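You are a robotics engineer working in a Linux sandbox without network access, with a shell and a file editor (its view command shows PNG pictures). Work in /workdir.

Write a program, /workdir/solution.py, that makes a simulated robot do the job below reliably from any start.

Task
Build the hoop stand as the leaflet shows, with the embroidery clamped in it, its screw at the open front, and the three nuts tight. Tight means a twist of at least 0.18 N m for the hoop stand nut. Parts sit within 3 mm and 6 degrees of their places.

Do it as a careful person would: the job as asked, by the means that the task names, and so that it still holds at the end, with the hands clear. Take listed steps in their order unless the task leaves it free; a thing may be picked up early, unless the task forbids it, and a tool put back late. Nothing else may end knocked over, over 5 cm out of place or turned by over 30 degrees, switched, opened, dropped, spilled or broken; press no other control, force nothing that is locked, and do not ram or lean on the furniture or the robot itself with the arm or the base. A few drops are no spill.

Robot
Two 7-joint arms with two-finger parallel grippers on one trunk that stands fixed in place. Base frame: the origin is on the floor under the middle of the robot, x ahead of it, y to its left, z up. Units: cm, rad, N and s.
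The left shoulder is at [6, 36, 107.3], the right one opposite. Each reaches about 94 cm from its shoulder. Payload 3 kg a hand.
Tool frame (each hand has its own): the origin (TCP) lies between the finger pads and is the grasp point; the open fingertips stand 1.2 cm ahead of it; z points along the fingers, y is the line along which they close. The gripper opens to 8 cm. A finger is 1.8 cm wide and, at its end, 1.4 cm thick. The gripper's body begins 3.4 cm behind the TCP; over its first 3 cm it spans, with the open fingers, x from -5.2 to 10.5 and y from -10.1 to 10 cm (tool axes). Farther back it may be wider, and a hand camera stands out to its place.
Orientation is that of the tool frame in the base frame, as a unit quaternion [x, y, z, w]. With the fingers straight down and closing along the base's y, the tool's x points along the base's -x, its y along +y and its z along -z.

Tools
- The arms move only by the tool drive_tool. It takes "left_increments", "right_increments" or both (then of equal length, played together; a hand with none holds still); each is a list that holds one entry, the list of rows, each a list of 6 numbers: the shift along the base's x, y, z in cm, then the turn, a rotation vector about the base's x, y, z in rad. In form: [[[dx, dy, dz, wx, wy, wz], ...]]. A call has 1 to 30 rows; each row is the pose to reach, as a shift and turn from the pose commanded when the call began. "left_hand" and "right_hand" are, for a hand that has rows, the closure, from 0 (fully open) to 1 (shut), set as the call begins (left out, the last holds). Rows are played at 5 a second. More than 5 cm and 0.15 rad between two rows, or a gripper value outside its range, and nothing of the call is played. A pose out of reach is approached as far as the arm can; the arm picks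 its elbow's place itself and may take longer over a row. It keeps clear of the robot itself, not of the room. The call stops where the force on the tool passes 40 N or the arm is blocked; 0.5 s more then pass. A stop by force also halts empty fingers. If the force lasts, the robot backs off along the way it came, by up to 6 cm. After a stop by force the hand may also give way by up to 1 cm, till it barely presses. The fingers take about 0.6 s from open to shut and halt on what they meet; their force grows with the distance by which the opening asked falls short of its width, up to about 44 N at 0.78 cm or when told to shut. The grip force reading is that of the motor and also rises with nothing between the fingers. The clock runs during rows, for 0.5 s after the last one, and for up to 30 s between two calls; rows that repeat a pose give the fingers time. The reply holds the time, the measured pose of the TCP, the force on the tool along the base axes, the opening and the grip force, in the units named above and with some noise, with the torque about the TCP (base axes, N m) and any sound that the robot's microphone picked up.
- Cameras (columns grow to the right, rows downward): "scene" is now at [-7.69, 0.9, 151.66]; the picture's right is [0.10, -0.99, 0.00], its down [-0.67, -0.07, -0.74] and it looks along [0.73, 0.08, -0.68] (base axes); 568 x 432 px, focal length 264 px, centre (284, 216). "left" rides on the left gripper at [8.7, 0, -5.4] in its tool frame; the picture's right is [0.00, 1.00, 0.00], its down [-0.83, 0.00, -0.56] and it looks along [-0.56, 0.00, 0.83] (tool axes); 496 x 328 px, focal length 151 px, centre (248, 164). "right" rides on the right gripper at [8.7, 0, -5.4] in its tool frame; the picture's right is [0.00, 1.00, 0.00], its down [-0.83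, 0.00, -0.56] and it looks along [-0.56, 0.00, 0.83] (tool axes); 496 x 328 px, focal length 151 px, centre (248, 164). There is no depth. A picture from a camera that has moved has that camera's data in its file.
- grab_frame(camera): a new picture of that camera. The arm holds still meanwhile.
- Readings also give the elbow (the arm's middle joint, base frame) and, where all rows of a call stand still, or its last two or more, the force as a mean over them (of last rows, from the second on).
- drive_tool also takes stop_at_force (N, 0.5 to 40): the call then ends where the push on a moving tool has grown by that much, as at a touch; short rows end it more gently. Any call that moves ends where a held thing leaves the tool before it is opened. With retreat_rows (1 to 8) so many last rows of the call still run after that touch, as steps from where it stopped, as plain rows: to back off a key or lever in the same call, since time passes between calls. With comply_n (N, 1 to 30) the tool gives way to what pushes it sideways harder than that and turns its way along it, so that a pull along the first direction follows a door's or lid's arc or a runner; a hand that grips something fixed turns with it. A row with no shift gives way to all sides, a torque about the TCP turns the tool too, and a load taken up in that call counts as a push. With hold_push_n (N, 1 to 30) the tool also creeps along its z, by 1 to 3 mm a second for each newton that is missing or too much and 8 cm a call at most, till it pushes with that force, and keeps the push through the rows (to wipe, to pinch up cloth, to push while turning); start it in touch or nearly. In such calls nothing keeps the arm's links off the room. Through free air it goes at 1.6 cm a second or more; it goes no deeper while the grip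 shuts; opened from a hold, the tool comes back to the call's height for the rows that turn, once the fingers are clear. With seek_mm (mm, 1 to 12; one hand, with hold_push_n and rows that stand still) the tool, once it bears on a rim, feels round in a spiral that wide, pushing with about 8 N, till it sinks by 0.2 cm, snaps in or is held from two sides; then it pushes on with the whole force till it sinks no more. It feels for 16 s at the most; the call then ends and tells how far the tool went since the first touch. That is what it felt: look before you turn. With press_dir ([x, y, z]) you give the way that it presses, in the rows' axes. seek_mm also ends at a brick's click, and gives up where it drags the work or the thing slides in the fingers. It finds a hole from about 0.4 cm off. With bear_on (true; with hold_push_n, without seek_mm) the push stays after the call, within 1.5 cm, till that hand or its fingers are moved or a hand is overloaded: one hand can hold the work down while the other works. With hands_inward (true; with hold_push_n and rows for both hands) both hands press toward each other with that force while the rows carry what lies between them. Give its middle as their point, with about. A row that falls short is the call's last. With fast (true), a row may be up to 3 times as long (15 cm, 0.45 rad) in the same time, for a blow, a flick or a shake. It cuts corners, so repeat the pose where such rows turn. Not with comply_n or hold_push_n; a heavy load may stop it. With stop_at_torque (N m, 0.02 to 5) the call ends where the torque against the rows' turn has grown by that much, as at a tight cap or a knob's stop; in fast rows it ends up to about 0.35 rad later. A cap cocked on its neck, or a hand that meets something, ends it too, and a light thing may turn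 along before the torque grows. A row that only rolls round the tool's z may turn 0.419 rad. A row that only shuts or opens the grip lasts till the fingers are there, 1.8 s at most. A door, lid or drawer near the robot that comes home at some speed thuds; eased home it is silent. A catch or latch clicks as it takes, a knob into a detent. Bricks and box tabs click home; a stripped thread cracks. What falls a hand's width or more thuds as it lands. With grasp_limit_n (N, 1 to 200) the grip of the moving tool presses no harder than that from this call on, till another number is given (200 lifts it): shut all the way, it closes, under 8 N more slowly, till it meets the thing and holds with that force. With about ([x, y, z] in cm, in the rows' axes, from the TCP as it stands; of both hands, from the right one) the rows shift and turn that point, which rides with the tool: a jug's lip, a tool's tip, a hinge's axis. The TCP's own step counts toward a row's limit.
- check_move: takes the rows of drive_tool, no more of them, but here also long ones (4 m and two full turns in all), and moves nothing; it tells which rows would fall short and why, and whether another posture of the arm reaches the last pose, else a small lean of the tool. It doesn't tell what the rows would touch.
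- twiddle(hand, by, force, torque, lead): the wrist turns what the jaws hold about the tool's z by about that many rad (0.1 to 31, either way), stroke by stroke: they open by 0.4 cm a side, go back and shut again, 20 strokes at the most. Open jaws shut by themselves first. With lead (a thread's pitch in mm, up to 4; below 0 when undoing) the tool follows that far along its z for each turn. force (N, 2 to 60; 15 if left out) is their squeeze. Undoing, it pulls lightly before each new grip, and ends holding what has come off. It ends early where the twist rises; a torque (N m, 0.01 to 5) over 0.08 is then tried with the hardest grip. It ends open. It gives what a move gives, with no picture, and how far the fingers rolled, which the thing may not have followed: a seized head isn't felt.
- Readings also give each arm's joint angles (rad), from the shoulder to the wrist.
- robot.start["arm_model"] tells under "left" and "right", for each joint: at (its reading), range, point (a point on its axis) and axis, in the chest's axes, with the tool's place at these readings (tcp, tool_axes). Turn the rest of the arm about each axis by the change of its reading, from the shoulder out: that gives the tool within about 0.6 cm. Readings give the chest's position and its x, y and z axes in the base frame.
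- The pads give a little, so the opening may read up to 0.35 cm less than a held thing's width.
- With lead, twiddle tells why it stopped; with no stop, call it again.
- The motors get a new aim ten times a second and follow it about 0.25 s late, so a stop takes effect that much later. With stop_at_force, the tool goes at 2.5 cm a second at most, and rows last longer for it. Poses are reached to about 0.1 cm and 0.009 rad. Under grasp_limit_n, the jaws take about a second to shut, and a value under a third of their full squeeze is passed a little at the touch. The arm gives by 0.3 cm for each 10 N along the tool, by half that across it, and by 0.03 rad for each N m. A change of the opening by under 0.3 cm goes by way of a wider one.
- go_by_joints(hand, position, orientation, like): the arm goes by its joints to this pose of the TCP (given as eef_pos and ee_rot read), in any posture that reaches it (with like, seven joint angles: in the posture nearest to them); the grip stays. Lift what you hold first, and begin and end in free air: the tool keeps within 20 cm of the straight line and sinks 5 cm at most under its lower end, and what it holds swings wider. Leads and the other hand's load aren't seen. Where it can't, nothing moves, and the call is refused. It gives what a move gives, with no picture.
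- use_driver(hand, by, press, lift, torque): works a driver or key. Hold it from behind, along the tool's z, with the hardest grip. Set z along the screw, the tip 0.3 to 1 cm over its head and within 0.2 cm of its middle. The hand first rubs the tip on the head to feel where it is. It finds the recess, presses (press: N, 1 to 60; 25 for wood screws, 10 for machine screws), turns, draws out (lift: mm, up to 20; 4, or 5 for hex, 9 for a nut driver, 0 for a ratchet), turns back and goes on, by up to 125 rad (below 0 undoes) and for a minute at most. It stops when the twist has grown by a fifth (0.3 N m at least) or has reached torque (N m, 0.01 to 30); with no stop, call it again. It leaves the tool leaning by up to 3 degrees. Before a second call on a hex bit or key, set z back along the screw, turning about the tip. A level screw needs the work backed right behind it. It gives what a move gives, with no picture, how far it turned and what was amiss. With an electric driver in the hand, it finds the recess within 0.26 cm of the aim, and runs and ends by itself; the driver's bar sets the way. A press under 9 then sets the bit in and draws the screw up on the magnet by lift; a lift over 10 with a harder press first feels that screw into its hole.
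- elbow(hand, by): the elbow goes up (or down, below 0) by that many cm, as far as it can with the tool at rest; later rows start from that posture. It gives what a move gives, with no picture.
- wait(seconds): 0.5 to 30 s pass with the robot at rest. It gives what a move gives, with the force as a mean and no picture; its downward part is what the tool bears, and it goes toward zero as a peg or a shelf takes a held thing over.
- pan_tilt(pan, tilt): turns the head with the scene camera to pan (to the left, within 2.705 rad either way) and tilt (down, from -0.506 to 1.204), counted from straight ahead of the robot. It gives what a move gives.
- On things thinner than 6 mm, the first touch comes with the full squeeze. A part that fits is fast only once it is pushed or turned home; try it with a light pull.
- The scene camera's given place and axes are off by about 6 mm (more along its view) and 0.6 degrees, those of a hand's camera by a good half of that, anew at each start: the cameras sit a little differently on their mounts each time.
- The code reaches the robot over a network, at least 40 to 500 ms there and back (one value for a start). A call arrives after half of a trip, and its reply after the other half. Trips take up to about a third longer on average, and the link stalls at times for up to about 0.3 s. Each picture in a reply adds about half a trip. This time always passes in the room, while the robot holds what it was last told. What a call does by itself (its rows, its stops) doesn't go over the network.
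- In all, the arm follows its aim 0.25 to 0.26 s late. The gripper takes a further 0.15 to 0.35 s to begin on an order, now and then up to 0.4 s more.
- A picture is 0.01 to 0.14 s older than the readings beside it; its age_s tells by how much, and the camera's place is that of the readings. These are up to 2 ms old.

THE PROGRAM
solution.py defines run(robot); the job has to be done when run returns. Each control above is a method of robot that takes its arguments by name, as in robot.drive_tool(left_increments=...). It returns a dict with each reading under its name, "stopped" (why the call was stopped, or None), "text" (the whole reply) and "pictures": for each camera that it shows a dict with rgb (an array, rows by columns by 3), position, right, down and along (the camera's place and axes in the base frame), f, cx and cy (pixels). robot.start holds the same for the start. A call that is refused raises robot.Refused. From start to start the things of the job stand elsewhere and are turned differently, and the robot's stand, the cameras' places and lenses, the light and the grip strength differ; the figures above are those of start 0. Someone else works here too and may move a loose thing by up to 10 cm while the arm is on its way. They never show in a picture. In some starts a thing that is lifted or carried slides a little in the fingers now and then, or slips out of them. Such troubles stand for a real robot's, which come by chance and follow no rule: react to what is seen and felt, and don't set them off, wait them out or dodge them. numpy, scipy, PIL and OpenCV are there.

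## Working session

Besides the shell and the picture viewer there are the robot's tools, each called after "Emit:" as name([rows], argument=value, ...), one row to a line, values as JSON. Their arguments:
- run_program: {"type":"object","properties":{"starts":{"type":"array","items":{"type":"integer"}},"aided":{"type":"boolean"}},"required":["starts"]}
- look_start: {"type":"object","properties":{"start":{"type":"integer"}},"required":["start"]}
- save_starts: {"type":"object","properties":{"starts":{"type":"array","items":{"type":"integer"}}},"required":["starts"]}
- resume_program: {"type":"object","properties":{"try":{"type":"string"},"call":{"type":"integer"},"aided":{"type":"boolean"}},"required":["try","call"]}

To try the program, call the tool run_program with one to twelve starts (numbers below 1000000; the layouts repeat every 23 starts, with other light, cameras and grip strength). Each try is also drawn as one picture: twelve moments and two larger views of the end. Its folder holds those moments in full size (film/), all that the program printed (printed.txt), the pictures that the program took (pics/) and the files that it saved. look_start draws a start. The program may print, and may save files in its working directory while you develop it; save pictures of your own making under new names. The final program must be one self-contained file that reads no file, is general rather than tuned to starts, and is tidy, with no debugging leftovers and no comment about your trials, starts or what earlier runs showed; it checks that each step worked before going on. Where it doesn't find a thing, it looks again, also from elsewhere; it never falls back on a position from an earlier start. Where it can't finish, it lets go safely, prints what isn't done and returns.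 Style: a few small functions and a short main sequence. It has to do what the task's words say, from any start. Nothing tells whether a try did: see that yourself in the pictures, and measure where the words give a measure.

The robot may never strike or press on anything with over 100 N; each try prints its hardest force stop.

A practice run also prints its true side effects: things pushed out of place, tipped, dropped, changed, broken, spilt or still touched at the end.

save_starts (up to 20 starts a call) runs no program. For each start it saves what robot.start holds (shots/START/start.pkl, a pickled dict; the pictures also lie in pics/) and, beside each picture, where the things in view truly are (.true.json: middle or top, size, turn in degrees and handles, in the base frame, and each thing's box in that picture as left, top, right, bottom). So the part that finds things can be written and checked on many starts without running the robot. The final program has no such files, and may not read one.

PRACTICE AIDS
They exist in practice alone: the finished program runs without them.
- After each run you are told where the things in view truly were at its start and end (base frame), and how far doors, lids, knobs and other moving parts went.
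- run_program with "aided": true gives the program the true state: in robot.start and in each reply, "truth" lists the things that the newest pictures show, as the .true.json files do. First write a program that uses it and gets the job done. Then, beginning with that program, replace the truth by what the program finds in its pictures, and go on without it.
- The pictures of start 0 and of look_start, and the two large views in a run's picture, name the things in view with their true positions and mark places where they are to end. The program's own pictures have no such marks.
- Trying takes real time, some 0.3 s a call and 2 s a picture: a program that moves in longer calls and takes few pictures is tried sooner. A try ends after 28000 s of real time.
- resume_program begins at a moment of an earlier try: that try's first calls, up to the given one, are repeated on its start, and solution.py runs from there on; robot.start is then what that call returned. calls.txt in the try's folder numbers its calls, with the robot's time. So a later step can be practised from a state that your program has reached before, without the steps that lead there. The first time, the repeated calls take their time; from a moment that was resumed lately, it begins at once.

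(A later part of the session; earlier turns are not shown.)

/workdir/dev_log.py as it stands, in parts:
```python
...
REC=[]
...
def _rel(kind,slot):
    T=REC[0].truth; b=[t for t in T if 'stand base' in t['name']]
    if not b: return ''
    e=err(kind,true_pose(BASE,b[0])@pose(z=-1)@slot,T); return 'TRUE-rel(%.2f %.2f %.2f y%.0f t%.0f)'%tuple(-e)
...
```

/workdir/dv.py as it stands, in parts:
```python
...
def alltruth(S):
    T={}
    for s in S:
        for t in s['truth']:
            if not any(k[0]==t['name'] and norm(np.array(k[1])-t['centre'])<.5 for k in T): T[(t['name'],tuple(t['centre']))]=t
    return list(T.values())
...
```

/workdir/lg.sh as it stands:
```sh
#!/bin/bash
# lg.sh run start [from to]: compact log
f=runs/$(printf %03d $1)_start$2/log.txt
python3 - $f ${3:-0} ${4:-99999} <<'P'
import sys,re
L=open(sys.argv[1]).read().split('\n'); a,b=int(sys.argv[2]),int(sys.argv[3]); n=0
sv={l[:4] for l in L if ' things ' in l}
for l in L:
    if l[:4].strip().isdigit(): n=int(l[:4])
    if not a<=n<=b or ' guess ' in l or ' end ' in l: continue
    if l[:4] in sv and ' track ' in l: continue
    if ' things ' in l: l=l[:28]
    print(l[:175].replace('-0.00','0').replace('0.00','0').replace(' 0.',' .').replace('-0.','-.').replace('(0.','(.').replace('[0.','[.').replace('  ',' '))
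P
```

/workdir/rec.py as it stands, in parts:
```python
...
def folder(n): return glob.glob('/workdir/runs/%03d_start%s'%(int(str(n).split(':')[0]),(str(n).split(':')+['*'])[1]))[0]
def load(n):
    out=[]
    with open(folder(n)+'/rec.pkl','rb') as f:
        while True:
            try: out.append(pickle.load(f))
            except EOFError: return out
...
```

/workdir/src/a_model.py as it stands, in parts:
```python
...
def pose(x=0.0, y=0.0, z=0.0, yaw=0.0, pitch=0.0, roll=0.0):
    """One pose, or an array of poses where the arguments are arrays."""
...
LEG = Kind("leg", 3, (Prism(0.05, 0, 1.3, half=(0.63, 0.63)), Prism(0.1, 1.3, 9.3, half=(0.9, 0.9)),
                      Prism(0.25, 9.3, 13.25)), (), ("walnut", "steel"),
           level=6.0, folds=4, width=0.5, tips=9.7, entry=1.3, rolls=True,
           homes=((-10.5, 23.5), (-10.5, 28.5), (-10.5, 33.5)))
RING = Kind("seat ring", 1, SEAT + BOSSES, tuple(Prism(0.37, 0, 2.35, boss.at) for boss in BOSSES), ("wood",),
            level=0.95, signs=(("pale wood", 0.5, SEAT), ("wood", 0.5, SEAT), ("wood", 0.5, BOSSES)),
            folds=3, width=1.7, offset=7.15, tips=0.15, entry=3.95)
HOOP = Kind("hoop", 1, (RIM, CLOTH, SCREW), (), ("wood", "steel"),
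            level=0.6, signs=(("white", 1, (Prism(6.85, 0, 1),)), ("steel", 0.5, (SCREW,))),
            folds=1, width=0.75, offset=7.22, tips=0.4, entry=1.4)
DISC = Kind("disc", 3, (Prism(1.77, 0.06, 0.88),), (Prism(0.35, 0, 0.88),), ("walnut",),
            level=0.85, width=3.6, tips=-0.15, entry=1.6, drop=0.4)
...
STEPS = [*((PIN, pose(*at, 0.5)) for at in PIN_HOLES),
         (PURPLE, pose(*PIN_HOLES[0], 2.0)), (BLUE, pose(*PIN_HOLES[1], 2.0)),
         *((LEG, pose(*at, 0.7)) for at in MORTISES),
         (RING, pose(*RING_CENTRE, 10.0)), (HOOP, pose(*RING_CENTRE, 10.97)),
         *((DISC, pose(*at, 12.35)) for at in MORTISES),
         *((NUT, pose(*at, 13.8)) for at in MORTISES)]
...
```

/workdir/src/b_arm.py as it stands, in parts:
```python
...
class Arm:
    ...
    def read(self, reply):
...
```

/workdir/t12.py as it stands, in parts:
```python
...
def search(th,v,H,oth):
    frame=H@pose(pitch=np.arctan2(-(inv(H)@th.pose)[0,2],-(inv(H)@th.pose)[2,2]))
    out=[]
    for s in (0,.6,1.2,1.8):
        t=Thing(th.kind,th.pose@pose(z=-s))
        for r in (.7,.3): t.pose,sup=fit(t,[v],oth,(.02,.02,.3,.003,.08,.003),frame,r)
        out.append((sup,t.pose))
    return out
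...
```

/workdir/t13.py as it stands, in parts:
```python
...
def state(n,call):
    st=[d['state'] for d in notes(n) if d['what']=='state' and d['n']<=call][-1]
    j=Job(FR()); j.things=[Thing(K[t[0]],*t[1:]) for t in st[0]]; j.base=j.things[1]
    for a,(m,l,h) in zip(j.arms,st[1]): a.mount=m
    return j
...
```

View /workdir/pics/a.png

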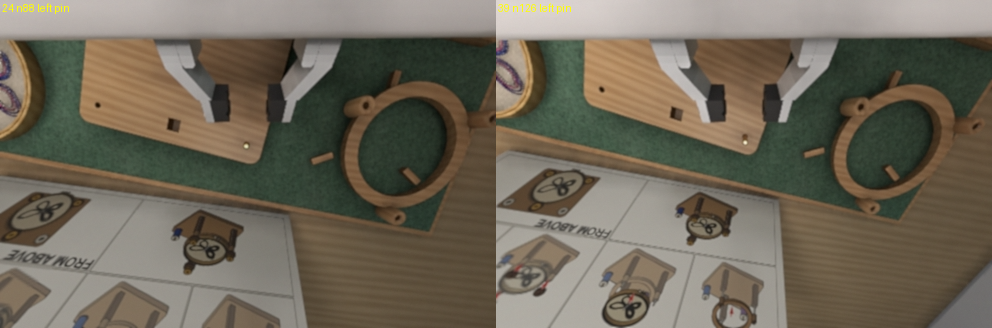

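```bash
cd /workdir; grep " guess pin" runs/030_start54/log.txt | sed -n 3,22p | cut -c1-140; cat src/c_view.py; cat t15.py t13.py
```

```text
 121   314s p38 guess pin [70.42 -25.72 75.00] moved 0.00 sup 0.92  err(-0.08 -0.02 0.00 y0 t0)
 121   314s p38 guess pin [70.42 -25.72 75.00] moved 0.00 sup 0.92  err(-0.08 -0.02 0.00 y0 t0)
 121   314s p38 guess pin [89.19 6.44 75.50] moved 0.00 sup 0.78  err(-0.10 -0.09 -0.00 y0 t0)
 121   314s p38 guess pin [89.19 6.43 75.51] moved 0.00 sup 0.77  err(-0.10 -0.09 0.01 y0 t0)
 121   314s p38 guess pin [70.47 -21.83 75.00] moved 0.00 sup 0.19  err(-0.03 3.87 0.00 y0 t0)
 121   314s p38 guess pin [70.42 -25.72 75.00] moved 0.00 sup 0.93  err(-0.08 -0.02 0.00 y0 t0)
 121   314s p38 guess pin [89.19 6.44 75.52] moved 0.00 sup 0.77  err(-0.10 -0.09 0.02 y0 t1)
 121   314s p38 guess pin [80.88 33.63 75.00] moved 0.00 sup 0.27  err(-8.42 27.13 -0.50 y0 t0)
 121   314s p38 guess pin [71.25 -16.22 75.58] moved 0.00 sup 0.18  err(0.72 9.51 0.58 y0 t1)
 121   314s p38 guess pin [69.25 -15.72 75.95] moved 0.00 sup 0.26 lying err(-0.26 7.05 -1.85 y0 t84)
 121   314s p38 guess pin [72.91 -10.14 75.29] moved 0.00 sup 0.22 lying err(-0.57 14.70 -2.81 y0 t90)
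 121   314s p38 guess pin [66.52 -8.80 75.29] moved 0.00 sup 0.17 lying err(-1.72 19.02 -2.81 y0 t90)
 121   314s p38 guess pin [69.70 -14.23 75.29] moved 0.00 sup 0.00 lying err(-0.40 8.40 -2.81 y0 t90)
 121   314s p38 guess pin [73.16 -8.81 75.29] moved 0.00 sup 0.00 lying err(0.20 15.00 -2.81 y0 t90)
 121   314s p38 guess pin [69.16 -10.43 77.29] moved 0.00 sup 0.41 lying err(1.56 14.17 -0.81 y0 t90)
 121   314s p38 guess pin [70.70 -6.77 77.29] moved 0.00 sup 0.24 lying err(-17.07 -10.57 -1.31 y0 t90)
 121   314s p38 guess pin [75.01 -18.02 77.29] moved 0.00 sup 0.22 lying err(1.56 8.64 -0.81 y0 t90)
 121   314s p38 guess pin [71.64 -16.37 77.29] moved 0.00 sup 0.20 lying err(-1.96 9.37 -0.81 y0 t90)
 121   314s p38 guess pin [71.74 -11.25 77.29] moved 0.00 sup 0.28 lying err(-1.75 15.27 -0.81 y0 t90)
 121   314s p38 guess pin [69.27 -6.12 76.15] moved 0.00 sup 0.22 lying err(-19.00 -9.69 -2.53 y0 t91)


# ---------------------------------------------------------------- pictures

# Ranges of log(red / green), log(blue / green) and log(green), all counted from the felt's.
COLOURS = {
    "pale wood": [(0.36, 0.7), (-0.33, 0.05), (0.15, 2)],
    "wood": [(0.38, 0.7), (-0.7, -0.05), (-0.3, 2)],
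    "walnut": [(0.36, 0.85), (-0.4, 0.22), (-3, 0.2)],
    "brass": [(0.15, 0.9), (-4, -0.38), (-2, 2)],
    "glare": [(0.15, 0.7), (-0.6, 0.3), (0.3, 3)],
    "steel": [(0.17, 0.39), (0.02, 0.4), (-1, 2)],
    "white": [(0.17, 0.39), (0.02, 0.4), (0.0, 2)],
    "purple": [(0.4, 1.2), (0.5, 2), (-3, 1)],
    "blue": [(-0.6, 0.25), (0.45, 2), (-3, 1)],
}


class View:
    """A picture of a hand camera. Its mount is the camera's true pose in its stated one."""

    def __init__(self, picture, hand, opening, mount):
        self.rgb = picture["rgb"].astype(np.float32)
        self.stated = pose(*picture["position"])
        axes = np.c_[picture["right"], picture["down"], picture["along"]]
        self.stated[:3, :3] = Rotation.from_matrix(axes).as_matrix()
        self.focal, self.centre = picture["f"], np.array([picture["cx"], picture["cy"]]) - 0.5
        self.camera = self.stated @ mount
        self.open = self.unhidden(hand, opening)
        red, green, blue = cv2.split(cv2.GaussianBlur(self.rgb, (0, 0), 1) + 1)
        self.felt = ((green > 1.15 * red) & (green > 1.03 * blue)) * self.open
        felt = np.median(self.rgb[self.felt > 0], 0) if self.felt.sum() > 300 else np.array([67, 88, 72])
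        self.even = ((self.rgb + 3) / (felt + 3)).astype(np.float32)
        self.shares = {}

    def share(self, *colours):
        """From 0 to 1 for each pixel: how well it has one of these colours."""
        for colour in set(colours) - set(self.shares):
            red, green, blue = cv2.split(np.log(cv2.GaussianBlur(self.even, (0, 0), 0.6)))
            inside = [np.minimum(value - low, high - value) / soft for value, (low, high), soft
                      in zip((red - green, blue - green, green), COLOURS[colour], (0.08, 0.12, 0.4))]
            self.shares[colour] = np.clip(np.min(inside, 0) + 0.5, 0, 1) * self.open
        return np.max([self.shares[colour] for colour in colours], 0)

    def unhidden(self, hand, opening):
        """1 where the gripper does not hide the scene."""
        mask = np.ones(self.rgb.shape[:2], np.float32)
        pieces = [[(x, y, z) for x in (-2, 2) for y in (-11, 11) for z in (-3.7, -6)]]
        for side, (a, b) in itertools.product((-1, 1), itertools.pairwise(FINGER)):
            pieces.append([(x, side * (opening / 2 + y), z) for z, half, *across in (a, b)
                           for x in (-half, half) for y in across])
        for piece in pieces:
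            corners = self.pixels(moved(hand, np.array(piece))).round().astype(np.int32)
            cv2.fillConvexPoly(mask, cv2.convexHull(corners), 0)
        return cv2.erode(mask, np.ones((5, 5)))

    def pixels(self, points):
        local = (points - self.camera[:3, 3]) @ self.camera[:3, :3]
        return self.centre + self.focal * local[..., :2] / np.maximum(local[..., 2:], 0.05)

    def ground(self, pixels, height):
        """Where the rays of these pixels meet a level plane."""
        rays = np.c_[(pixels - self.centre) / self.focal, np.ones(len(pixels))] @ self.camera[:3, :3].T
        return self.camera[:3, 3] + rays * (height - self.camera[2, 3]) / rays[:, 2:]

    def grain(self, points):
        """The length that one pixel covers on a level surface at these points."""
        rays = points - self.camera[:3, 3]
        return (rays ** 2).sum(-1) / np.maximum(-rays[..., 2], 1) / self.focal


def sample(image, pixels, how=cv2.INTER_LINEAR):
    return cv2.remap(image, pixels.astype(np.float32), None, how)


def level_grid(frame, half, step, height=0.0):
    x, y = np.meshgrid(*(np.arange(-h, h, step) for h in half), indexing="ij")
    return moved(frame, np.stack([x, y, np.full_like(x, height)], -1))


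def felt_matches(views, board, window):
    """For each pair of views, the pixels that show the same fibres of the felt."""
    step, half = 0.1, 12
    grid = level_grid(board, (20, 42), step)
    textures, usable = [], []
    for view in views:
        pixels = view.pixels(grid)
        grey = sample(np.log(view.rgb.sum(-1) + 10), pixels, cv2.INTER_CUBIC)
        textures.append(cv2.GaussianBlur(grey, (0, 0), 1.2) - cv2.GaussianBlur(grey, (0, 0), 4))
        felt = (sample(view.felt, pixels) > 0.5) & (view.grain(grid) < 0.3)
        usable.append(cv2.blur(felt.astype(np.float32), (2 * half + 9,) * 2) > 0.995)
    wide = half + window
    for a, b in itertools.combinations(range(len(views)), 2):
        here, there = [], []
        for i, j in wide + 16 * np.argwhere((usable[a] & usable[b])[wide:-wide:16, wide:-wide:16]):
            match = cv2.matchTemplate(textures[b][i - wide:i + wide + 1, j - wide:j + wide + 1],
                                      textures[a][i - half:i + half + 1, j - half:j + half + 1],
                                      cv2.TM_CCOEFF_NORMED)
            u, v = np.unravel_index(match.argmax(), match.shape)
            if match[u, v] > 0.55 and 0 < min(u, v) and max(u, v) < 2 * window:
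                shift = np.array([u + vertex(*match[u - 1:u + 2, v]), v + vertex(*match[u, v - 1:v + 2])])
                here.append(grid[i, j])
                there.append(grid[i, j] + board[:3, :2] @ (shift - window) * step)
        if here:
            yield views[a], views[a].pixels(np.array(here)), views[b], views[b].pixels(np.array(there))


def vertex(before, peak, after):
    """Where between three samples their parabola has its top."""
    return np.clip((after - before) / (2 * (2 * peak - before - after) + 1e-9), -1, 1)


def calibrate(views, board):
    """Finds the camera mount under which all views agree about the felt, and gives it to them."""
    def mismatch(values):
        for view in views:
            view.camera = view.stated @ pose(*values)
        return np.concatenate([a.ground(p, FELT) - b.ground(q, FELT) for a, p, b, q in pairs])[:, :2].ravel()

    values = np.zeros(6)
    for window in (22, 6, 3):
        pairs = list(felt_matches(views, board, window))
        if sum(len(pair[1]) for pair in pairs) < 40:
            raise Setback("too little felt was seen to check the camera")
        for loss in ("soft_l1", "cauchy"):
            values = least_squares(mismatch, values, loss=loss, f_scale=0.03).x
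        left = mismatch(values)
    DBG('cal', len(left) // 2, np.median(np.abs(left)).round(4), values.round(4))
    return pose(*values)
# offline survey from recorded pictures: t15.py run:start last_picture [unbuilt kind]
from t13 import *
exec(open('dev_rec.py').read()+open('dev_log.py').read(),dv.__dict__)
def survey(n,k,statecall=None,prep=None,verbose=('things',)):
    S=load(n); j=state(n,statecall or S[k]['n']-1); V=S[k-13:k+1]
    class R: pass
    R.n=0; R.last={'t':0}; R.k=k; R.truth=alltruth(V); R.note=lambda d:0; dv.REC[:]=[R]
    dv.DBG=lambda w,*a: dv._DBG(w,*a) if w in('guess',) and a[0].kind.name in verbose or w in verbose else 0
    j.look_round=lambda arm:[view(j,s) for s in V if s['cam']==arm.name]
    if prep: prep(j)
    t=time.time()
    try: j.survey()
    except Setback as e: print(e)
    print(n,'time',round(time.time()-t,1),'open',[k.name for k,_ in j.open_steps()][:2],len(j.things)); return j
def released(kind):
    def prep(j):
        for p in j.loose(kind)[:1]+j.built(kind): p.slot=None; p.pose=j.base.pose@[s for k,s in STEPS if k is kind][0]
    return prep
if __name__=='__main__':
    for n,k,kind in (('29:37',102,RING),('29:25',132,RING)):
        j=survey(n,k,prep=released(kind),verbose=(kind.name,))
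        for p in j.loose(kind): print(plan_grasp(j.arms,p,j.things)[0], bool(plan_move(j.arms,p,j.base.pose@STEPS[7][1],j.things)))
    j=survey('29:25',83,verbose=('leg',))
    for n in ('29:23','29:35'): survey(n,len(load(n))-2,verbose=('base','hoop'))
import dv
from t10 import *
from t7 import FR
dv.DBG=lambda *a:0
K={k.name:k for k in KINDS+[BOARD]}
def state(n,call):
    st=[d['state'] for d in notes(n) if d['what']=='state' and d['n']<=call][-1]
    j=Job(FR()); j.things=[Thing(K[t[0]],*t[1:]) for t in st[0]]; j.base=j.things[1]
    for a,(m,l,h) in zip(j.arms,st[1]): a.mount=m
    return j
def view(j,s): return mkview(s,j.arms[s['cam']=='right'].mount)
if __name__=='__main__':
    j=state('29:44',342); P=pose(66.47,-2.04,76.77,.52,-.45)@DOWN; pts,w=hand_shape(4.4)
    for Q in (P,raised(P,1.1),raised(P,2.2),ready(P)):
        for t in j.things[1:]:
            g=gap(moved(Q,pts),[t]); g2=gap(j.arms[0].posture(Q)[1],[t],far=9)
            if g.min()<2 or g2.min()<7: print(t.kind.name,g.min().round(2),pts[g.argmin()],g2.min().round(1),end='; ')
        print()
    for n in ('29:30','29:44','29:31'):
        S=load(n)
        for l in open(folder(n)+'/log.txt'):
            w=l.split()
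            if len(w)>4 and w[3]=='over' and w[4] in('disc','nut','hoop','seat'):
                s=S[int(w[2][1:])]
                if s.get('d'): continue
                s['d']=1; j=state(n,s['n']); v=view(j,s); o=''
                for t in [j.base]+j.built(RING,HOOP):
                    P,sup=fit(t,[v],without(j.things,t),(.3,.3,.01,.05,0,0),pose(*middle(t)),.3); o+=' %s %.2f %.2f'%(t.kind.name[:4],sup,distance(P,t.pose))
                print(n,w[4],o)
```

```bash
cd /workdir; cat ed.py; cat t10.py | head -30; cat > t17.py <<'E'
# true place of each part relative to the true base, from an aided run, before the tightening and at the end
from t13 import *
exec(open('dev_rec.py').read()+open('dev_log.py').read(),dv.__dict__)
class R: pass
dv.REC[:]=[R]
for s in sys.argv[2].split(','):
    n=sys.argv[1]+':'+s; S=load(n)
    c=[int(l[:4]) for l in open(folder(n)+'/log.txt') if 'step nut [0.00' in l][0]
    for name,upto in (('before',c+60),('end',9999)):
        V=[x for x in S if x['n']<=upto][-14:]; R.truth=alltruth(V)
        print(s,name,' '.join(k.name[:4]+dv._rel(k,sl)[8:].replace('-0.00','0').replace('0.','.').replace(' t-0','').replace(' y-0','') for k,sl in STEPS if k in (LEG,RING,HOOP,DISC)))
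E
python3 t17.py 30 49,50,52,55,57,59,60,61,62,64,66; grep -c "Looking" runs/030_start*/log.txt; grep -h "Looking" runs/030_start*/log.txt | sort | uniq -c
```

```text
A,B,C,D,P,J=['/workdir/src/'+f+'.py' for f in ('a_model','b_arm','c_view','d_find','e_plan','f_job')]
def sub(f,a,b):
    s=open(f).read(); assert s.count(a)==1,(f,a,s.count(a)); open(f,'w').write(s.replace(a,b))
def between(f,a,b,new):
    s=open(f).read(); i=s.index(a); j=s.index(b,i) if b else len(s); open(f,'w').write(s[:i]+new+s[j:])
from dv import *
import dv
def notes(n):
    out=[]
    with open(folder(n)+'/notes.pkl','rb') as f:
        while True:
            try: out.append(pickle.load(f))
            except EOFError: return out
def holds(run,starts,names,what=('hold',)):
    for st in starts:
        n='%d:%d'%(run,st); S=load(n)
        for d in notes(n):
            if d['kind'] in names and d['what'] in what:
                s=S[d['k']]; kind,=[k for k in KINDS if k.name==d['kind']]
                H=handpose(s); th=Thing(kind,H@d['hold']); T=truethings(s['truth'])
                yield n,d,mkview(s,d['mount']),H,th,[t for t in T if not(t.kind is kind and norm(middle(t)-middle(th))<2)],s['truth']
ST=[23,24,25,30,31,35,37,44]
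if __name__=='__main__':
    ims=[]
    for n,d,v,H,th,oth,T in holds(22,ST,['seat ring','hoop'],('hold','grip')):
        P,sup=fit(th,[v],oth,(.1,.05,.1,.05,.05,.02),H,.8)
        print(n,d['k'],d['what'],th.kind.name,err(th.kind,th.pose,T).round(2),'->',err(th.kind,P,T).round(2),'%.2f'%sup)
        if d['what']=='hold': ims.append(drawfit(size=500))
    sheet(ims,3)
49 before leg(-.03 .03 -.03 y1) leg(.00 -.04 -.03) leg(.03 -.11 -.03) seat(.02 -.06 .03 y1) hoop(-.13 -.17 -.07 y2) disc(-.13 .03 .01) disc(.00 -.04 .01) disc(.03 -.01 .01)
49 end leg(-.02 -.05 .08 y-3) leg(-.14 -.05 -.03 y-2) leg(.06 -.13 -.03 y-3) seat(.02 .02 .03 y1) hoop(-.23 -.12 -.07 y2) disc(-.02 .05 .01) disc(-.14 -.05 .01) disc(.06 -.03 .01)
50 before leg(-.03 .10 -.03) leg(-.13 -.02 -.03) leg(-.03 .02 -.03 y-2) seat(.02 0 .03) hoop(-.13 .01 -.07 y1) disc(-.13 .10 .01) disc(-.13 -.12 .01) disc(-.03 .02 .01)
50 end leg(-.03 .02 -.03 y-3) leg(-.06 -.03 .08 y-4) leg(.00 .01 -.03 y-3) seat(.12 -.02 .03) hoop(-.13 .12 -.07 y-3) disc(-.13 .02 .01) disc(-.06 -.03 .01) disc(.10 .01 .01)
52 before leg(-.03 .02 -.03 y1) leg(-.16 -.03 -.03 y3) leg(.00 -.09 -.03) seat(-.06 -.01 .03 y1) hoop(-.13 .15 -.07) disc(-.13 .02 .01) disc(-.16 -.13 .01) disc(.10 .01 .01)
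52 end leg(-.03 .02 -.03 y-3) leg(.04 .07 -.03 y-4) leg(.00 .11 -.03 y-2) seat(.06 .08 .03) hoop(-.13 .10 -.07 y-5) disc(-.13 .02 .01) disc(.04 .07 .01) disc(.00 .01 .01)
55 before leg(-.03 -.10 -.03) leg(-.03 -.02 -.03 y-1) leg(-.03 .02 -.03 y1) seat(-.06 .08 .03) hoop(-.03 0 -.07) disc(-.03 0 .01) disc(.07 .08 .01) disc(-.13 .02 .01)
55 end leg(-.03 -.07 -.03 y-4) leg(.00 -.04 -.03 y-3) leg(-.07 -.01 -.03 y-4) seat(.01 .09 .03 y0) hoop(.07 .01 -.07) disc(-.03 -.07 .01) disc(.00 .06 .01) disc(.03 .09 .01)
57 before leg(-.03 -.10 -.03 y1) leg(-.03 .08 -.03) leg(-.13 .02 -.03 y-3) seat(-.16 -.02 .03) hoop(-.13 0 -.07) disc(-.13 0 .01) disc(.07 -.02 .01) disc(-.13 .12 .01)
57 end leg(-.13 -.08 -.03 y-3) leg(.04 .07 -.03 y-5) leg(-.10 .01 -.03 y-3) seat(.03 .03 .03) hoop(-.13 -.07 -.07 y-2) disc(-.13 -.08 .01) disc(.04 -.03 .01) disc(-.10 .01 .01)
59 before leg(-.03 -.10 -.03 y-4) leg(-.03 .08 -.03 y-1) leg(-.03 .02 -.03 y-3) seat(.02 0 .03) hoop(.07 .01 -.07 y1) disc(-.13 0 .01) disc(-.03 -.02 .01) disc(-.03 .02 .01)
59 end leg(-.03 -.08 -.03 y-3) leg(-.06 -.03 -.03 y-4) leg(-.10 .01 -.03 y-2) seat(.02 -.02 .03) hoop(.07 .06 -.07 y1) disc(-.13 .02 .01) disc(-.06 -.03 .01) disc(.00 -.09 .01)
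60 before leg(-.01 .07 -.03) leg(-.08 .05 -.03 y-1) leg(.09 -.05 -.03) seat(0 -.06 .03 y0) hoop(-.04 -.09 -.07) disc(-.11 -.03 .01) disc(-.18 -.05 .01) disc(.09 -.05 .01)
60 end leg(-.01 .07 -.03) leg(-.08 .05 -.03 y-1) leg(.09 -.05 -.03) seat(0 -.06 .03 y0) hoop(-.04 -.09 -.07) disc(-.11 -.03 .01) disc(-.18 -.05 .01) disc(.09 -.05 .01)
61 before leg(-.03 .02 -.03) leg(.04 .07 -.03) leg(.00 .01 -.03) seat(.12 .08 .03) hoop(-.03 .02 -.07 y-3) disc(-.03 .12 .01) disc(.14 .07 .01) disc(-.10 .11 .01)
61 end leg(-.03 .03 -.03 y-3) leg(-.10 .06 -.03 y-4) leg(-.07 .09 -.03 y-3) seat(-.08 .06 .03) hoop(-.13 -.02 -.07 y-3) disc(-.13 .03 .01) disc(-.10 .06 .01) disc(-.07 .09 .01)
62 before leg(-.03 -.02 -.03 y-1) leg(.10 .09 -.03) leg(-.06 .03 -.03 y-2) seat(.02 .02 .03) hoop(.07 .15 -.07) disc(-.13 -.02 .01) disc(.10 .19 .01) disc(-.06 .13 .01)
62 end leg(-.02 .05 -.03 y-1) leg(-.04 -.05 -.03 y-3) leg(.06 -.03 -.03 y-1) seat(.12 .02 .03 y1) hoop(.07 .17 -.07 y1) disc(-.12 .15 .01) disc(-.04 -.05 .01) disc(.16 -.03 .01)
64 before leg(-.03 .02 -.03 y-3) leg(.04 -.03 -.03 y-3) leg(.00 .01 -.03 y-3) seat(.06 -.02 .03) hoop(.17 .06 -.07 y1) disc(-.03 .02 .01) disc(-.06 -.03 .01) disc(.00 .01 .01)
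64 end leg(-.03 .02 -.03 y-2) leg(-.06 -.03 -.03 y-3) leg(.00 .01 -.03 y-3) seat(-.04 -.02 .03) hoop(.07 .06 -.07 y1) disc(-.03 .02 .01) disc(-.06 -.03 .01) disc(.00 -.09 .01)
66 before leg(.07 .12 -.03) leg(-.06 -.03 -.03 y3) leg(.10 -.09 -.03 y-2) seat(.03 .03 .03) hoop(.07 .06 -.07 y1) disc(-.03 .12 .01) disc(-.06 -.03 .01) disc(.00 .01 .01)
66 end leg(-.03 .02 -.03 y-3) leg(-.06 -.03 -.03 y-4) leg(.00 .01 -.03 y-3) seat(.03 .03 .03) hoop(.17 .07 -.07 y2) disc(-.03 .02 .01) disc(-.06 -.03 .01) disc(.00 .01 .01)
runs/030_start49/log.txt:6
runs/030_start50/log.txt:6
runs/030_start52/log.txt:5
runs/030_start54/log.txt:5
runs/030_start55/log.txt:3
runs/030_start57/log.txt:5
runs/030_start59/log.txt:7
runs/030_start60/log.txt:7
runs/030_start61/log.txt:6
runs/030_start62/log.txt:5
runs/030_start64/log.txt:5
runs/030_start66/log.txt:5
     43 Looking again: a nut does not get tight
      1 Looking again: the blue reel is not where it was
      1 Looking again: the left hand did not get through
      2 Looking again: the nut is not in its place
      1 Looking again: the nut is not where it was
      1 Looking again: the pin does not go into its place
      3 Looking again: the pin is not in its place
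      8 Looking again: the pin is not where it was
      2 Looking again: the purple reel is not where it was
      3 Looking again: the right hand did not get through
```

```bash
cd /workdir; for s in 50 52 57 61 49; do echo "== $s"; python3 - $s <<'P'
import sys,re
last=None
for l in open(f'runs/030_start{sys.argv[1]}/log.txt'):
    if ' strokes ' in l or 'step nut [0' in l or 'step hoop [0' in l or 'placed hoop' in l: print(l[:110].rstrip())
    m=re.search(r' stroke .*twist (\S+) f (.*) w .*TRUE-rel\((.*) y(\S+)',l)
    if m and m[4].replace('-0','0')!=last: last=m[4].replace('-0','0'); print('      ',l[:28],m[1],m[2],m[3],m[4])
    if l.startswith('Looking again: a nut'): print(l.strip()); break
P
done
```

```text
== 50
 316   744s p91 placed hoop seen [0.04 -0.07 -0.00] TRUE-rel(-0.13 0.01 -0.07 y1 t-0)
 481  1070s p142 step hoop [0.00 0.00 0.00] -----------
 485  1079s p144 placed hoop seen [-0.17 0.03 -0.00] TRUE-rel(-0.13 0.01 -0.07 y1 t-0)
 496  1098s p146 placed hoop seen [-0.30 0.14 -0.00] TRUE-rel(-0.23 0.09 -0.07 y-1 t-0)
 507  1118s p148 placed hoop seen [-0.29 0.13 -0.00] TRUE-rel(-0.23 0.09 -0.07 y-1 t-0)
 515  1134s p148 strokes left [84.6   2.53 90.6   0.26 -0.6   0.  ] 1.308996938995747
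        524  1152s p150 stroke 1.31 0.0 [-0.2  0.5 -0.3] -0.23 0.17 -0.07 -3
        669  1435s p150 stroke 1.31 -0.05 [ 0.4 -0.6  0.9] -0.13 -0.02 -0.07 -2
 671  1439s p150 strokes right [71.44 -5.1  90.3   1.57  0.    0.  ] 2.617993877991494
        726  1578s p152 stroke 2.62 0.0 [-1.1 -0.8  0.8] -0.03 0.07 -0.07 -3
        731  1591s p152 stroke 2.62 0.03 [-0.3  0.7  0.2] -0.03 -0.02 -0.07 -2
        736  1604s p152 stroke 2.62 0.01 [ 1.3  0.1 -0.1] -0.03 0.07 -0.07 -3
        741  1617s p152 stroke 2.62 0.04 [-1.5 -0.7  2.3] -0.03 -0.02 -0.07 -2
        746  1630s p152 stroke 2.62 -0.05 [-0.5 -0.3 -0.4] -0.03 -0.03 -0.07 -3
 753  1644s p152 strokes left [71.42 10.05 90.3   1.05  0.    0.  ] 2.617993877991494
 835  1844s p154 step nut [0.00 0.00 0.00] -----------
 835  1844s p154 strokes left [71.31 10.15 90.31  1.05  0.    0.  ] 2.617993877991494
Looking again: a nut does not get tight
== 52
 289   675s p76 placed hoop seen [0.02 0.07 -0.00] TRUE-rel(0.07 0.16 -0.07 y1 t-0)
 415   916s p113 step hoop [0.00 0.00 0.00] -----------
 419   925s p115 placed hoop seen [0.05 0.15 -0.00] TRUE-rel(0.07 0.16 -0.07 y1 t-0)
 430   946s p117 placed hoop seen [-0.19 0.13 -0.00] TRUE-rel(-0.13 0.15 -0.07 y-0 t-0)
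 441   966s p119 placed hoop seen [-0.21 0.10 -0.00] TRUE-rel(-0.13 0.04 -0.07 y-1 t-0)
 449   982s p119 strokes left [84.21  2.14 90.57  0.26 -0.6   0.  ] 1.308996938995747
        458  1001s p121 stroke 1.31 0.02 [-0.4 -0.1  3.4] -0.23 0.11 -0.07 -4
        463  1011s p121 stroke 1.31 0.02 [ 0.1  0.9 -0.1] -0.23 0.10 -0.07 -5
        468  1020s p121 stroke 1.31 0.0 [0.1 0.  1. ] -0.23 0.11 -0.07 -4
        478  1040s p121 stroke 1.31 -0.01 [-0.5 -0.2  0.6] -0.23 0.10 -0.07 -5
        483  1050s p121 stroke 1.31 0.02 [-1.1 -1.3  0.1] -0.23 0.11 -0.07 -4
        488  1060s p121 stroke 1.31 0.0 [-0.3  1.   2.2] -0.23 0.10 -0.07 -5
        493  1070s p121 stroke 1.31 0.04 [0.2 0.2 0.1] -0.23 0.11 -0.07 -4
        498  1079s p121 stroke 1.31 0.01 [ 0.7 -0.5  0.2] -0.23 0.10 -0.07 -5
        503  1089s p121 stroke 1.31 -0.02 [ 0.1 -0.6 -0.2] -0.23 0.11 -0.07 -4
        508  1099s p121 stroke 1.31 0.02 [-0.6  0.4  0.1] -0.23 0.10 -0.07 -5
        518  1119s p121 stroke 1.31 0.02 [-0.7  0.4  0.1] -0.23 0.11 -0.07 -4
        523  1129s p121 stroke 1.31 0.0 [0.2 0.3 0.5] -0.23 0.10 -0.07 -5
        533  1148s p121 stroke 1.31 0.03 [-0.3 -0.3  0. ] -0.23 0.11 -0.07 -4
        563  1208s p121 stroke 1.31 0.02 [ 0.1 -1.3  2.8] -0.23 0.10 -0.07 -5
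        568  1218s p121 stroke 1.31 0.03 [0.1 0.1 0.3] -0.23 0.11 -0.07 -4
        573  1228s p121 stroke 1.31 -0.01 [0.1 0.3 2.9] -0.23 0.10 -0.07 -5
 600  1283s p121 strokes right [70.94 -5.38 90.27  1.57  0.    0.  ] 2.617993877991494
        610  1310s p123 stroke 2.62 0.0 [-0.7  0.2 -0.7] -0.23 0.01 -0.07 -4
        620  1334s p123 stroke 2.62 -0.01 [1.4 0.6 0. ] -0.23 -0.08 -0.07 -3
        625  1347s p123 stroke 2.62 0.02 [-1.2 -1.2  0.6] -0.23 0.01 -0.07 -4
 682  1486s p123 strokes left [71.06  9.8  90.27  1.05  0.    0.  ] 2.617993877991494
 765  1690s p125 step nut [0.00 0.00 0.00] -----------
 765  1690s p125 strokes left [71.07  9.85 90.27  1.05  0.    0.  ] 2.617993877991494
Looking again: a nut does not get tight
== 57
 271   666s p76 placed hoop seen [0.01 -0.07 -0.00] TRUE-rel(-0.13 -0.00 -0.07 y-0 t-0)
 426   987s p126 step hoop [0.00 0.00 0.00] -----------
 430   997s p128 placed hoop seen [-0.18 0.05 -0.00] TRUE-rel(-0.13 -0.00 -0.07 y-0 t-0)
 441  1018s p130 placed hoop seen [-0.22 0.13 -0.00] TRUE-rel(-0.23 0.09 -0.07 y-1 t-0)
 452  1039s p132 placed hoop seen [-0.36 0.14 -0.00] TRUE-rel(-0.33 0.07 -0.07 y-3 t-0)
 460  1056s p132 strokes left [84.14  4.7  90.57  0.26 -0.45  0.  ] 1.308996938995747
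        469  1076s p134 stroke 1.31 0.02 [-0.5  0.6  2.8] -0.33 0.08 -0.07 -2
        479  1096s p134 stroke 1.31 0.05 [-1.4 -1.6  2.4] -0.23 0.07 -0.07 -3
        484  1106s p134 stroke 1.31 0.04 [ 0.  -0.1 -0.2] -0.23 0.08 -0.07 -2
        489  1117s p134 stroke 1.31 0.01 [-0.4 -0.1 -1.3] -0.23 0.07 -0.07 -3
        574  1293s p134 stroke 1.31 0.0 [-0.1  0.8 -0.2] -0.13 0.08 -0.07 -2
        584  1314s p134 stroke 1.31 0.0 [-1.  -0.7  0.8] -0.13 0.07 -0.07 -3
        614  1374s p134 stroke 1.31 -0.02 [-0.9 -0.3  0.3] -0.03 -0.12 -0.07 -2
 616  1378s p134 strokes left [70.86 -2.83 90.3   1.05  0.    0.  ] 2.617993877991494
        625  1399s p136 stroke 2.62 -0.02 [0.3 0.7 0.4] -0.03 -0.03 -0.07 -3
        635  1425s p136 stroke 2.62 0.02 [ 0.3 -1.7  0. ] -0.13 -0.07 -0.07 -2
 697  1582s p136 strokes left [70.98 12.41 90.3   1.31  0.    0.  ] 2.617993877991494
        746  1706s p138 stroke 2.62 0.0 [ 1.2 -1.3 -0.7] -0.13 -0.03 -0.07 -3
 778  1786s p138 step nut [0.00 0.00 0.00] -----------
 778  1786s p138 strokes left [70.96 12.42 90.3   1.31  0.    0.  ] 2.617993877991494
        787  1804s p140 stroke 0.20 0.1 [-0.2 -0.1  2.4] -0.03 -0.02 -0.07 -2
        825  1856s p140 stroke 1.94 0.17 [-0.2  0.   3.9] -0.03 -0.03 -0.07 -3
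        842  1878s p140 stroke 2.47 0.13 [-0.6 -0.9  4.1] -0.03 -0.07 -0.07 -2
Looking again: a nut does not get tight
== 61
 304   724s p89 placed hoop seen [-0.02 -0.05 -0.00] TRUE-rel(-0.03 -0.07 -0.07 y-2 t-0)
 434   974s p126 step hoop [0.00 0.00 0.00] -----------
 436   974s p128 placed hoop seen [-0.12 0.04 -0.00] TRUE-rel(-0.03 0.02 -0.07 y-3 t-0)
 436   974s p128 strokes left [88.6  15.83 90.59  0.52 -0.6   0.  ] 1.5707963267948966
        444   988s p130 stroke 1.57 -0.03 [0.7 0.5 0.7] -0.03 0.02 -0.07 -3
        564  1236s p130 stroke 1.57 -0.09 [ 1.   0.  -0.1] -0.03 -0.45 0.03 -0
 566  1240s p130 strokes left [75.26  8.45 90.29  1.05  0.    0.  ] 2.617993877991494
        575  1260s p132 stroke 2.62 0.0 [0.5 0.1 0. ] -0.03 -0.17 -0.07 -2
        590  1297s p132 stroke 2.62 -0.01 [ 0.3 -1.9  0. ] -0.03 -0.08 -0.07 -3
        595  1309s p132 stroke 2.62 0.02 [-0.5  0.4 -0.7] -0.03 -0.17 -0.07 -2
        600  1322s p132 stroke 2.62 0.01 [-0.4 -0.5  0.9] -0.03 -0.18 -0.07 -3
        605  1335s p132 stroke 2.62 0.03 [-0.1 -0.1 -0.5] -0.03 -0.17 -0.07 -2
        635  1410s p132 stroke 2.62 0.0 [ 0.4 -0.2  2.7] -0.03 -0.18 -0.07 -3
 647  1437s p132 strokes left [75.55 23.71 90.29  1.31  0.    0.  ] 2.617993877991494
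 728  1631s p134 step nut [0.00 0.00 0.00] -----------
 728  1631s p134 strokes left [75.56 23.71 90.29  1.31  0.    0.  ] 2.617993877991494
Looking again: a nut does not get tight
== 49
 420  1185s p134 placed hoop seen [0.06 0.05 -0.00] TRUE-rel(0.07 0.02 -0.07 y1 t-0)
 548  1481s p171 step hoop [0.00 0.00 0.00] -----------
 550  1481s p173 placed hoop seen [-0.09 0.13 -0.00] TRUE-rel(-0.03 0.12 -0.07 y1 t-0)
 561  1507s p175 placed hoop seen [-0.24 -0.09 -0.00] TRUE-rel(-0.13 -0.07 -0.07 y2 t-0)
 572  1532s p177 placed hoop seen [-0.23 -0.14 -0.00] TRUE-rel(-0.13 -0.17 -0.07 y2 t-0)
 580  1552s p177 strokes right [84.47 -4.86 90.57  1.05 -0.45  0.  ] 1.308996938995747
        589  1574s p179 stroke 1.31 0.04 [-0.1  0.2 -0.4] -0.23 -0.17 -0.07 2
        709  1853s p179 stroke 1.31 0.01 [-0.7  0.1 -0.9] -0.13 -0.18 -0.07 1
        714  1864s p179 stroke 1.31 -0.01 [0.1 0.4 0. ] -0.13 -0.07 -0.07 2
        729  1899s p179 stroke 1.31 0.03 [ 0.1 -1.7  0.8] -0.13 0.02 -0.07 1
        734  1910s p179 stroke 1.31 -0.05 [2.1 1.4 0.9] -0.13 -0.45 0.03 4
 736  1915s p179 strokes left [71.5   3.19 90.29  1.05  0.    0.  ] 2.617993877991494
        746  1945s p181 stroke 2.62 0.03 [-0.3 -0.3  3.8] -0.23 -0.07 -0.07 2
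 818  2151s p181 strokes right [ 70.94 -12.03  90.29   1.31   0.     0.  ] 2.617993877991494
        898  2381s p183 stroke 2.62 -0.07 [0.4 0.3 0.6] -0.23 0.02 -0.07 1
 900  2386s p183 step nut [0.00 0.00 0.00] -----------
 900  2386s p183 strokes right [ 70.98 -12.06  90.29   1.31   0.     0.  ] 2.617993877991494
        942  2464s p185 stroke 2.40 0.15 [2.4 3.1 1.9] -0.23 -0.12 -0.07 2
Looking again: a nut does not get tight
```

```bash
cd /workdir; grep -B4 -e "Looking again: the .* hand did" -e "nut is not in its" -e "pin does not go" -e "pin is not in its" runs/030_start*/log.txt | grep -v "start54" | cut -c15-190 | sed 's/\/log.txt//'
```

```text
49- 185   542s p68 over pin [-0.01 0.05 4.10] f [ 0.   0.1 -0.7] w 0.49 TRUE-rel(-0.11 0.04 4.10 y-0 t-0) 
49- 187   551s p68 down pin [0.05 -0.00 0.05] f [-0.3 -0.2  0.5] w 0.49 TRUE-rel(-0.01 -0.06 -0.00 y-0 t-0) 
49- 190   556s p69 track pin [84.71 4.22 75.50] moved 0.07 sup 0.40  err(0.01 0.12 -0.00 y0 t0)
49- 190   556s p69 placed pin seen [0.05 -0.00 0.00] TRUE-rel(-0.01 -0.06 -0.00 y-0 t-0)
49:Looking again: the pin is not in its place

50- 316   744s p91 placed hoop seen [0.04 -0.07 -0.00] TRUE-rel(-0.13 0.01 -0.07 y1 t-0)
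50- 319   752s p92 track base [77.87 2.44 75.01] moved 0.10 sup 0.81  err(-0.03 -0.06 0.01 y0 t0)
50- 319   752s p92 step disc [6.73 0.00 12.35] -----------
50- 319   752s p92 plan right [65.51 12.72 76.94 2.62 0.75 0.00] [84.60 2.45 88.71 3.14 0.75 0.00] 1.62
50:Looking again: the right hand did not get through


57- 345   819s p99 down nut [0.07 -0.07 0.12] f [-0.7  0.6  0.5] w 2.51 TRUE-rel(-0.05 -0.13 0.22 y-0 t-0) 
57- 348   824s p99 down nut [0.02 -0.03 -0.01] f [0.4 0.2 0.3] w 2.51 TRUE-rel(-0.13 -0.10 0.02 y-0 t-0) 
57- 351   829s p100 track nut [84.18 4.64 88.81] moved 0.03 sup 0.48  err(0.08 0.04 -0.01 y0 t0)
57- 351   829s p100 placed nut seen [0.02 -0.03 0.00] TRUE-rel(-0.13 -0.10 0.02 y-0 t-0)
57:Looking again: the nut is not in its place

60-  81   213s p26 over pin [-0.06 -0.01 4.16] f [ 0.1  0.2 -0.2] w 0.5 TRUE-rel(-0.16 -0.08 4.20 y-0 t-0) 
60-  83   221s p26 down pin [-0.00 -0.02 0.03] f [-0.1  0.8  1. ] w 0.5 TRUE-rel(0.20 -0.10 -0.00 y-0 t-0) 
60-  86   226s p27 track pin [89.24 -3.78 75.52] moved 0.09 sup 0.39  err(0.14 0.02 0.02 y0 t0)
60-  86   226s p27 placed pin seen [-0.00 -0.02 0.00] TRUE-rel(0.10 -0.00 -0.00 y-0 t-0)
60:Looking again: the pin is not in its place

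60- 272   637s p60 over pin [0.45 -0.10 2.12] f [-0.3  0.1 -0.3] w 0.52 TRUE-rel(0.24 0.16 0.10 y-0 t7) 
60- 273   639s p60 down pin [0.03 -0.04 1.76] f [-1.5  0.   0.5] w 0.52 TRUE-rel(-0.32 0.22 0.00 y-0 t7) 
60- 275   642s p60 over pin [-0.25 0.41 1.86] f [ 0.3 -0.3  0.3] w 0.52 TRUE-rel(0.24 0.16 0.10 y-0 t6) 
60- 276   644s p60 down pin [0.01 0.13 1.51] f [0.7 0.4 0. ] w 0.52 TRUE-rel(0.55 -0.20 0.10 y-0 t6) 
60:Looking again: the pin does not go into its place

60- 333   802s p79 plan right [66.24 -17.83 80.15 1.30 0.90 0.00] [89.22 -3.75 80.68 3.34 0.90 0.00] 1.08
60- 336   812s p80 track pin [66.15 -17.87 75.00] moved 0.09 sup 0.54  err(-0.05 -0.07 0.00 y0 t0)
60- 340   819s p80 held gripped pin w 0.5 err(0.01 -0.05 0.01 y0 t0) elbow [ 34. -22. 117.] settle 
60- 342   822s p81 held lifted pin w 0.5 err(0.05 -0.06 0.02 y0 t0) elbow [ 33. -21. 117.] settle 
60:Looking again: the right hand did not get through

60- 556  1384s p138 plan left [83.61 29.33 77.00 -3.18 0.49 0.07] [80.33 -5.13 86.69 -3.20 0.45 0.00] 1.13
60- 558 NOTE stops so far: 1
60- 558 STOP stopped in row 9 (left hand): the arm was blocked (forearm on something outside); the commanded pose is now the measured one
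60- 559  1394s p138 elbow left [ 33.  44. 124.] [ 31.  34. 128.]
60:Looking again: the left hand did not get through

60- 720  1727s p188 down nut [-0.01 0.04 0.14] f [ 0.4 -0.2  0.2] w 2.49 TRUE-rel(-0.03 0.03 0.22 y-0 t-0) 
60- 723  1732s p188 down nut [-0.03 0.02 -0.01] f [ 0.8 -0.3  0.8] w 2.49 TRUE-rel(-0.01 0.07 0.02 y-0 t-0) 
60- 726  1737s p189 track nut [88.65 -12.81 88.81] moved 0.02 sup 0.65  err(-0.05 -0.01 -0.01 y0 t0)
60- 726  1737s p189 placed nut seen [-0.03 0.02 0.00] TRUE-rel(-0.01 0.07 0.02 y-0 t-0)
60:Looking again: the nut is not in its place

62- 259   600s p73 placed hoop seen [0.04 0.09 -0.00] TRUE-rel(0.07 0.15 -0.07 y-0 t-0)
62- 261   604s p74 track base [77.76 2.58 75.02] moved 0.05 sup 0.82  err(0.06 0.08 0.02 y-0 t0)
62- 261   604s p74 step disc [6.73 0.00 12.35] -----------
62- 261   604s p74 plan right [65.51 12.75 76.94 2.62 0.75 0.00] [84.48 2.66 88.71 3.15 0.75 -0.00] 1.62
62:Looking again: the right hand did not get through
```

```bash
cd /workdir; ./lg.sh 30 60 545 600 | cut -c1-150; echo; ./lg.sh 30 50 316 365| cut -c1-150; sed -n 319,324p runs/030_start50/calls.txt; echo;  sed -n 341,346p runs/030_start60/calls.txt; sed -n 556,560p runs/030_start60/calls.txt; grep -h "blocked" runs/0[23]*/log.txt | cut -c1-120 | sed 's/^.*STOP//' | sort | uniq -c;  grep -l "forearm on" runs/0[23]*/log.txt; python3 - <<'P'
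from t13 import *
for s in (49,50,52,54,55,57,59,60,61,62,64,66): print(s,state('30:%d'%s,9999).things[0].pose[:2,3].round(1),end='; ')
P
```

```text
 546 1360s p135 held lifted leg w .48 err(.02 -.09 -.04 y-1 t0) elbow [ 24. 25. 132.] settle 
 549 1370s p136 track base [81.95 -12.40 75.02] moved .05 sup .92 err(-.05 0 .02 y0 t0)
 550 1370s p137 hold leg sup .75 -> .86 shift [-.03 -.03 -.02] rot [.20 -1.14 -.14] old err(-.09 .06 -.05 y-1 t0) new err(-.03 -.04 -.01 y-1 t1)
 551 1372s p137 over leg [.07 .06 3.78] f [-.8 -.8 -.1] w .48 TRUE-rel(-.01 .05 3.77 y1 t1) 
 553 1380s p137 down leg [.05 -.06 .02] f [ 1.6 -1.1 -.4] w .48 TRUE-rel(.09 -.05 -.03 y1 t1) 
 556 1384s p138 track leg [75.06 -19.61 75.71] moved .05 sup .89 err(.06 -.11 .04 y-2 t0)
 556 1384s p138 placed leg seen [.05 -.06 0] TRUE-rel(-.01 .05 -.03 y1 t-0)
 556 1384s p138 plan left [70.52 9.19 76.65 -.79 0 0] [70.52 9.19 91.65 -.52 0 0] 1.98
 556 1384s p138 plan right [70.55 -3.97 76.92 0 -.45 0] [70.55 -3.97 91.92 .52 -.45 0] 1.79
 556 1384s p138 plan left [70.54 2.61 76.65 -.52 0 0] [70.54 2.61 91.65 -.52 0 0] 2.00
 556 1384s p138 plan right [70.49 -21.54 76.77 .26 -.45 0] [70.49 -21.54 91.77 .26 -.45 0] 1.65
 556 1384s p138 plan right [67.26 -35.89 76.50 0 0 0] [67.26 -35.89 91.50 0 0 0] 2.00
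 556 1384s p138 plan left [76.29 7.09 76.50 -.52 0 0] [76.29 7.09 91.50 -.26 0 0] 1.99
 556 1384s p138 step seat ring [-2.07 0 10] -----------
 556 1384s p138 plan left [83.61 29.33 77.00 -3.18 .49 .07] [80.33 -5.13 86.69 -3.20 .45 0] 1.13
 558 NOTE stops so far: 1
 558 STOP stopped in row 9 (left hand): the arm was blocked (forearm on something outside); the commanded pose is now the measured one
 559 1394s p138 elbow left [ 33. 44. 124.] [ 31. 34. 128.]
Looking again: the left hand did not get through
 564 1408s p139 elbow left [ 28. 21. 126.] [ 30. 27. 127.]
 573 1427s p143 elbow left [ 31. 37. 128.] [ 31. 36. 128.]
 586 1455s p148 elbow right [ 31. -41. 128.] [ 30. -37. 129.]
 589 1461s p149 elbow right [ 31. -34. 128.] [ 31. -30. 128.]
 594 1468s p152 things 17 b
 594 1468s p152 plan left [70.52 9.20 76.65 -.79 0 0] [70.52 9.20 91.65 -.52 0 0] 1.98
 594 1468s p152 plan right [70.53 -3.98 76.92 0 -.45 0] [70.53 -3.98 91.92 .52 -.45 0] 1.79
 594 1468s p152 plan left [70.52 2.62 76.65 -.52 0 0] [70.52 2.62 91.65 -.52 0 0] 2.00
 594 1468s p152 plan right [67.17 -35.92 76.50 0 0 0] [67.17 -35.92 91.50 0 0 0] 2.00
 594 1468s p152 plan left [76.29 7.11 76.50 -.52 0 0] [76.29 7.11 91.50 -.26 0 0] 1.99
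 594 1468s p152 plan right [70.48 -21.54 76.77 .26 -.45 0] [70.48 -21.54 91.77 .26 -.45 0] 1.65
 594 1468s p152 step seat ring [-2.07 0 10] -----------
 594 1468s p152 plan left [84.48 15.23 77.92 -2.91 .48 .08] [73.16 -9.96 86.68 1.24 .45 0] .93
 599 1488s p152 elbow left [ 36. 33. 119.] [ 36. 32. 120.]
 600 1488s p153 track seat ring [83.21 22.16 75.75] moved .04 sup .72 err(.01 -.03 -.08 y0 t-1)

 316  744s p91 track hoop [75.84 2.47 85.98] moved .11 sup .59 err(.14 -.04 .08 y-2 t0)
 316  744s p91 placed hoop seen [.04 -.07 0] TRUE-rel(-.13 .01 -.07 y1 t-0)
 319  752s p92 track base [77.87 2.44 75.01] moved .10 sup .81 err(-.03 -.06 .01 y0 t0)
 319  752s p92 step disc [6.73 0 12.35] -----------
 319  752s p92 plan right [65.51 12.72 76.94 2.62 .75 0] [84.60 2.45 88.71 3.14 .75 0] 1.62
Looking again: the right hand did not get through
 353  828s p106 things 17 b
 353  828s p106 step disc [6.73 0 12.35] -----------
 353  828s p106 plan right [65.52 12.69 76.95 0 -.60 0] [84.63 2.54 88.70 .27 -.60 0] 1.58
 356  838s p106 elbow right [ 21. -11. 121.] [ 23. -12. 122.]
 357  838s p107 track disc [65.49 12.69 75.60] moved .03 sup .84 err(-.01 -.01 .04 y0 t0)
 361  846s p107 held gripped disc w 3.49 err(.02 -.06 -.06 y0 t-1) elbow [ 25. -11. 117.] settle 
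 363  849s p108 held lifted disc w 3.49 err(.06 .02 -.05 y0 t-2) elbow [ 23. -12. 122.] settle 
319 751.9 s grab_frame
320 756.1 s drive_tool
321 757.9 s drive_tool
322 761.1 s drive_tool
323 764.3 s drive_tool
324 768.1 s drive_tool

341 818.7 s grab_frame
342 822.3 s drive_tool
343 826.0 s drive_tool
344 829.4 s drive_tool
345 833.4 s drive_tool
346 837.2 s drive_tool
556 1384.2 s grab_frame
557 1390.4 s drive_tool
558 1392.7 s drive_tool
559 1394.4 s elbow
560 1398.8 s drive_tool
      1  stopped in row 10 (left hand): the arm was blocked; the commanded pose is now the measured one
      1  stopped in row 12 (left hand): the arm was blocked (forearm on something outside); the commanded pose is now t
      4  stopped in row 13 (left hand): the arm was blocked (forearm on something outside); the commanded pose is now t
      1  stopped in row 14 (left hand): the arm was blocked (forearm on something outside); the commanded pose is now t
      1  stopped in row 6 (left hand): the arm was blocked; the commanded pose is now the measured one
      1  stopped in row 9 (left hand): the arm was blocked (forearm on something outside); the commanded pose is now th
runs/022_start24/log.txt
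runs/022_start30/log.txt
runs/030_start60/log.txt
49 [76.  -7.5]; 50 [76.   2.5]; 52 [76.   2.5]; 54 [80.9 -2.5]; 55 [76.  -2.5]; 57 [76.   7.4]; 59 [76.1  7.5]; 60 [81.  -7.6]; 61 [80.3 12.6]; 62 [76.   2.6]; 64 [76.   2.4]; 66 [76.   2.4]; 
```

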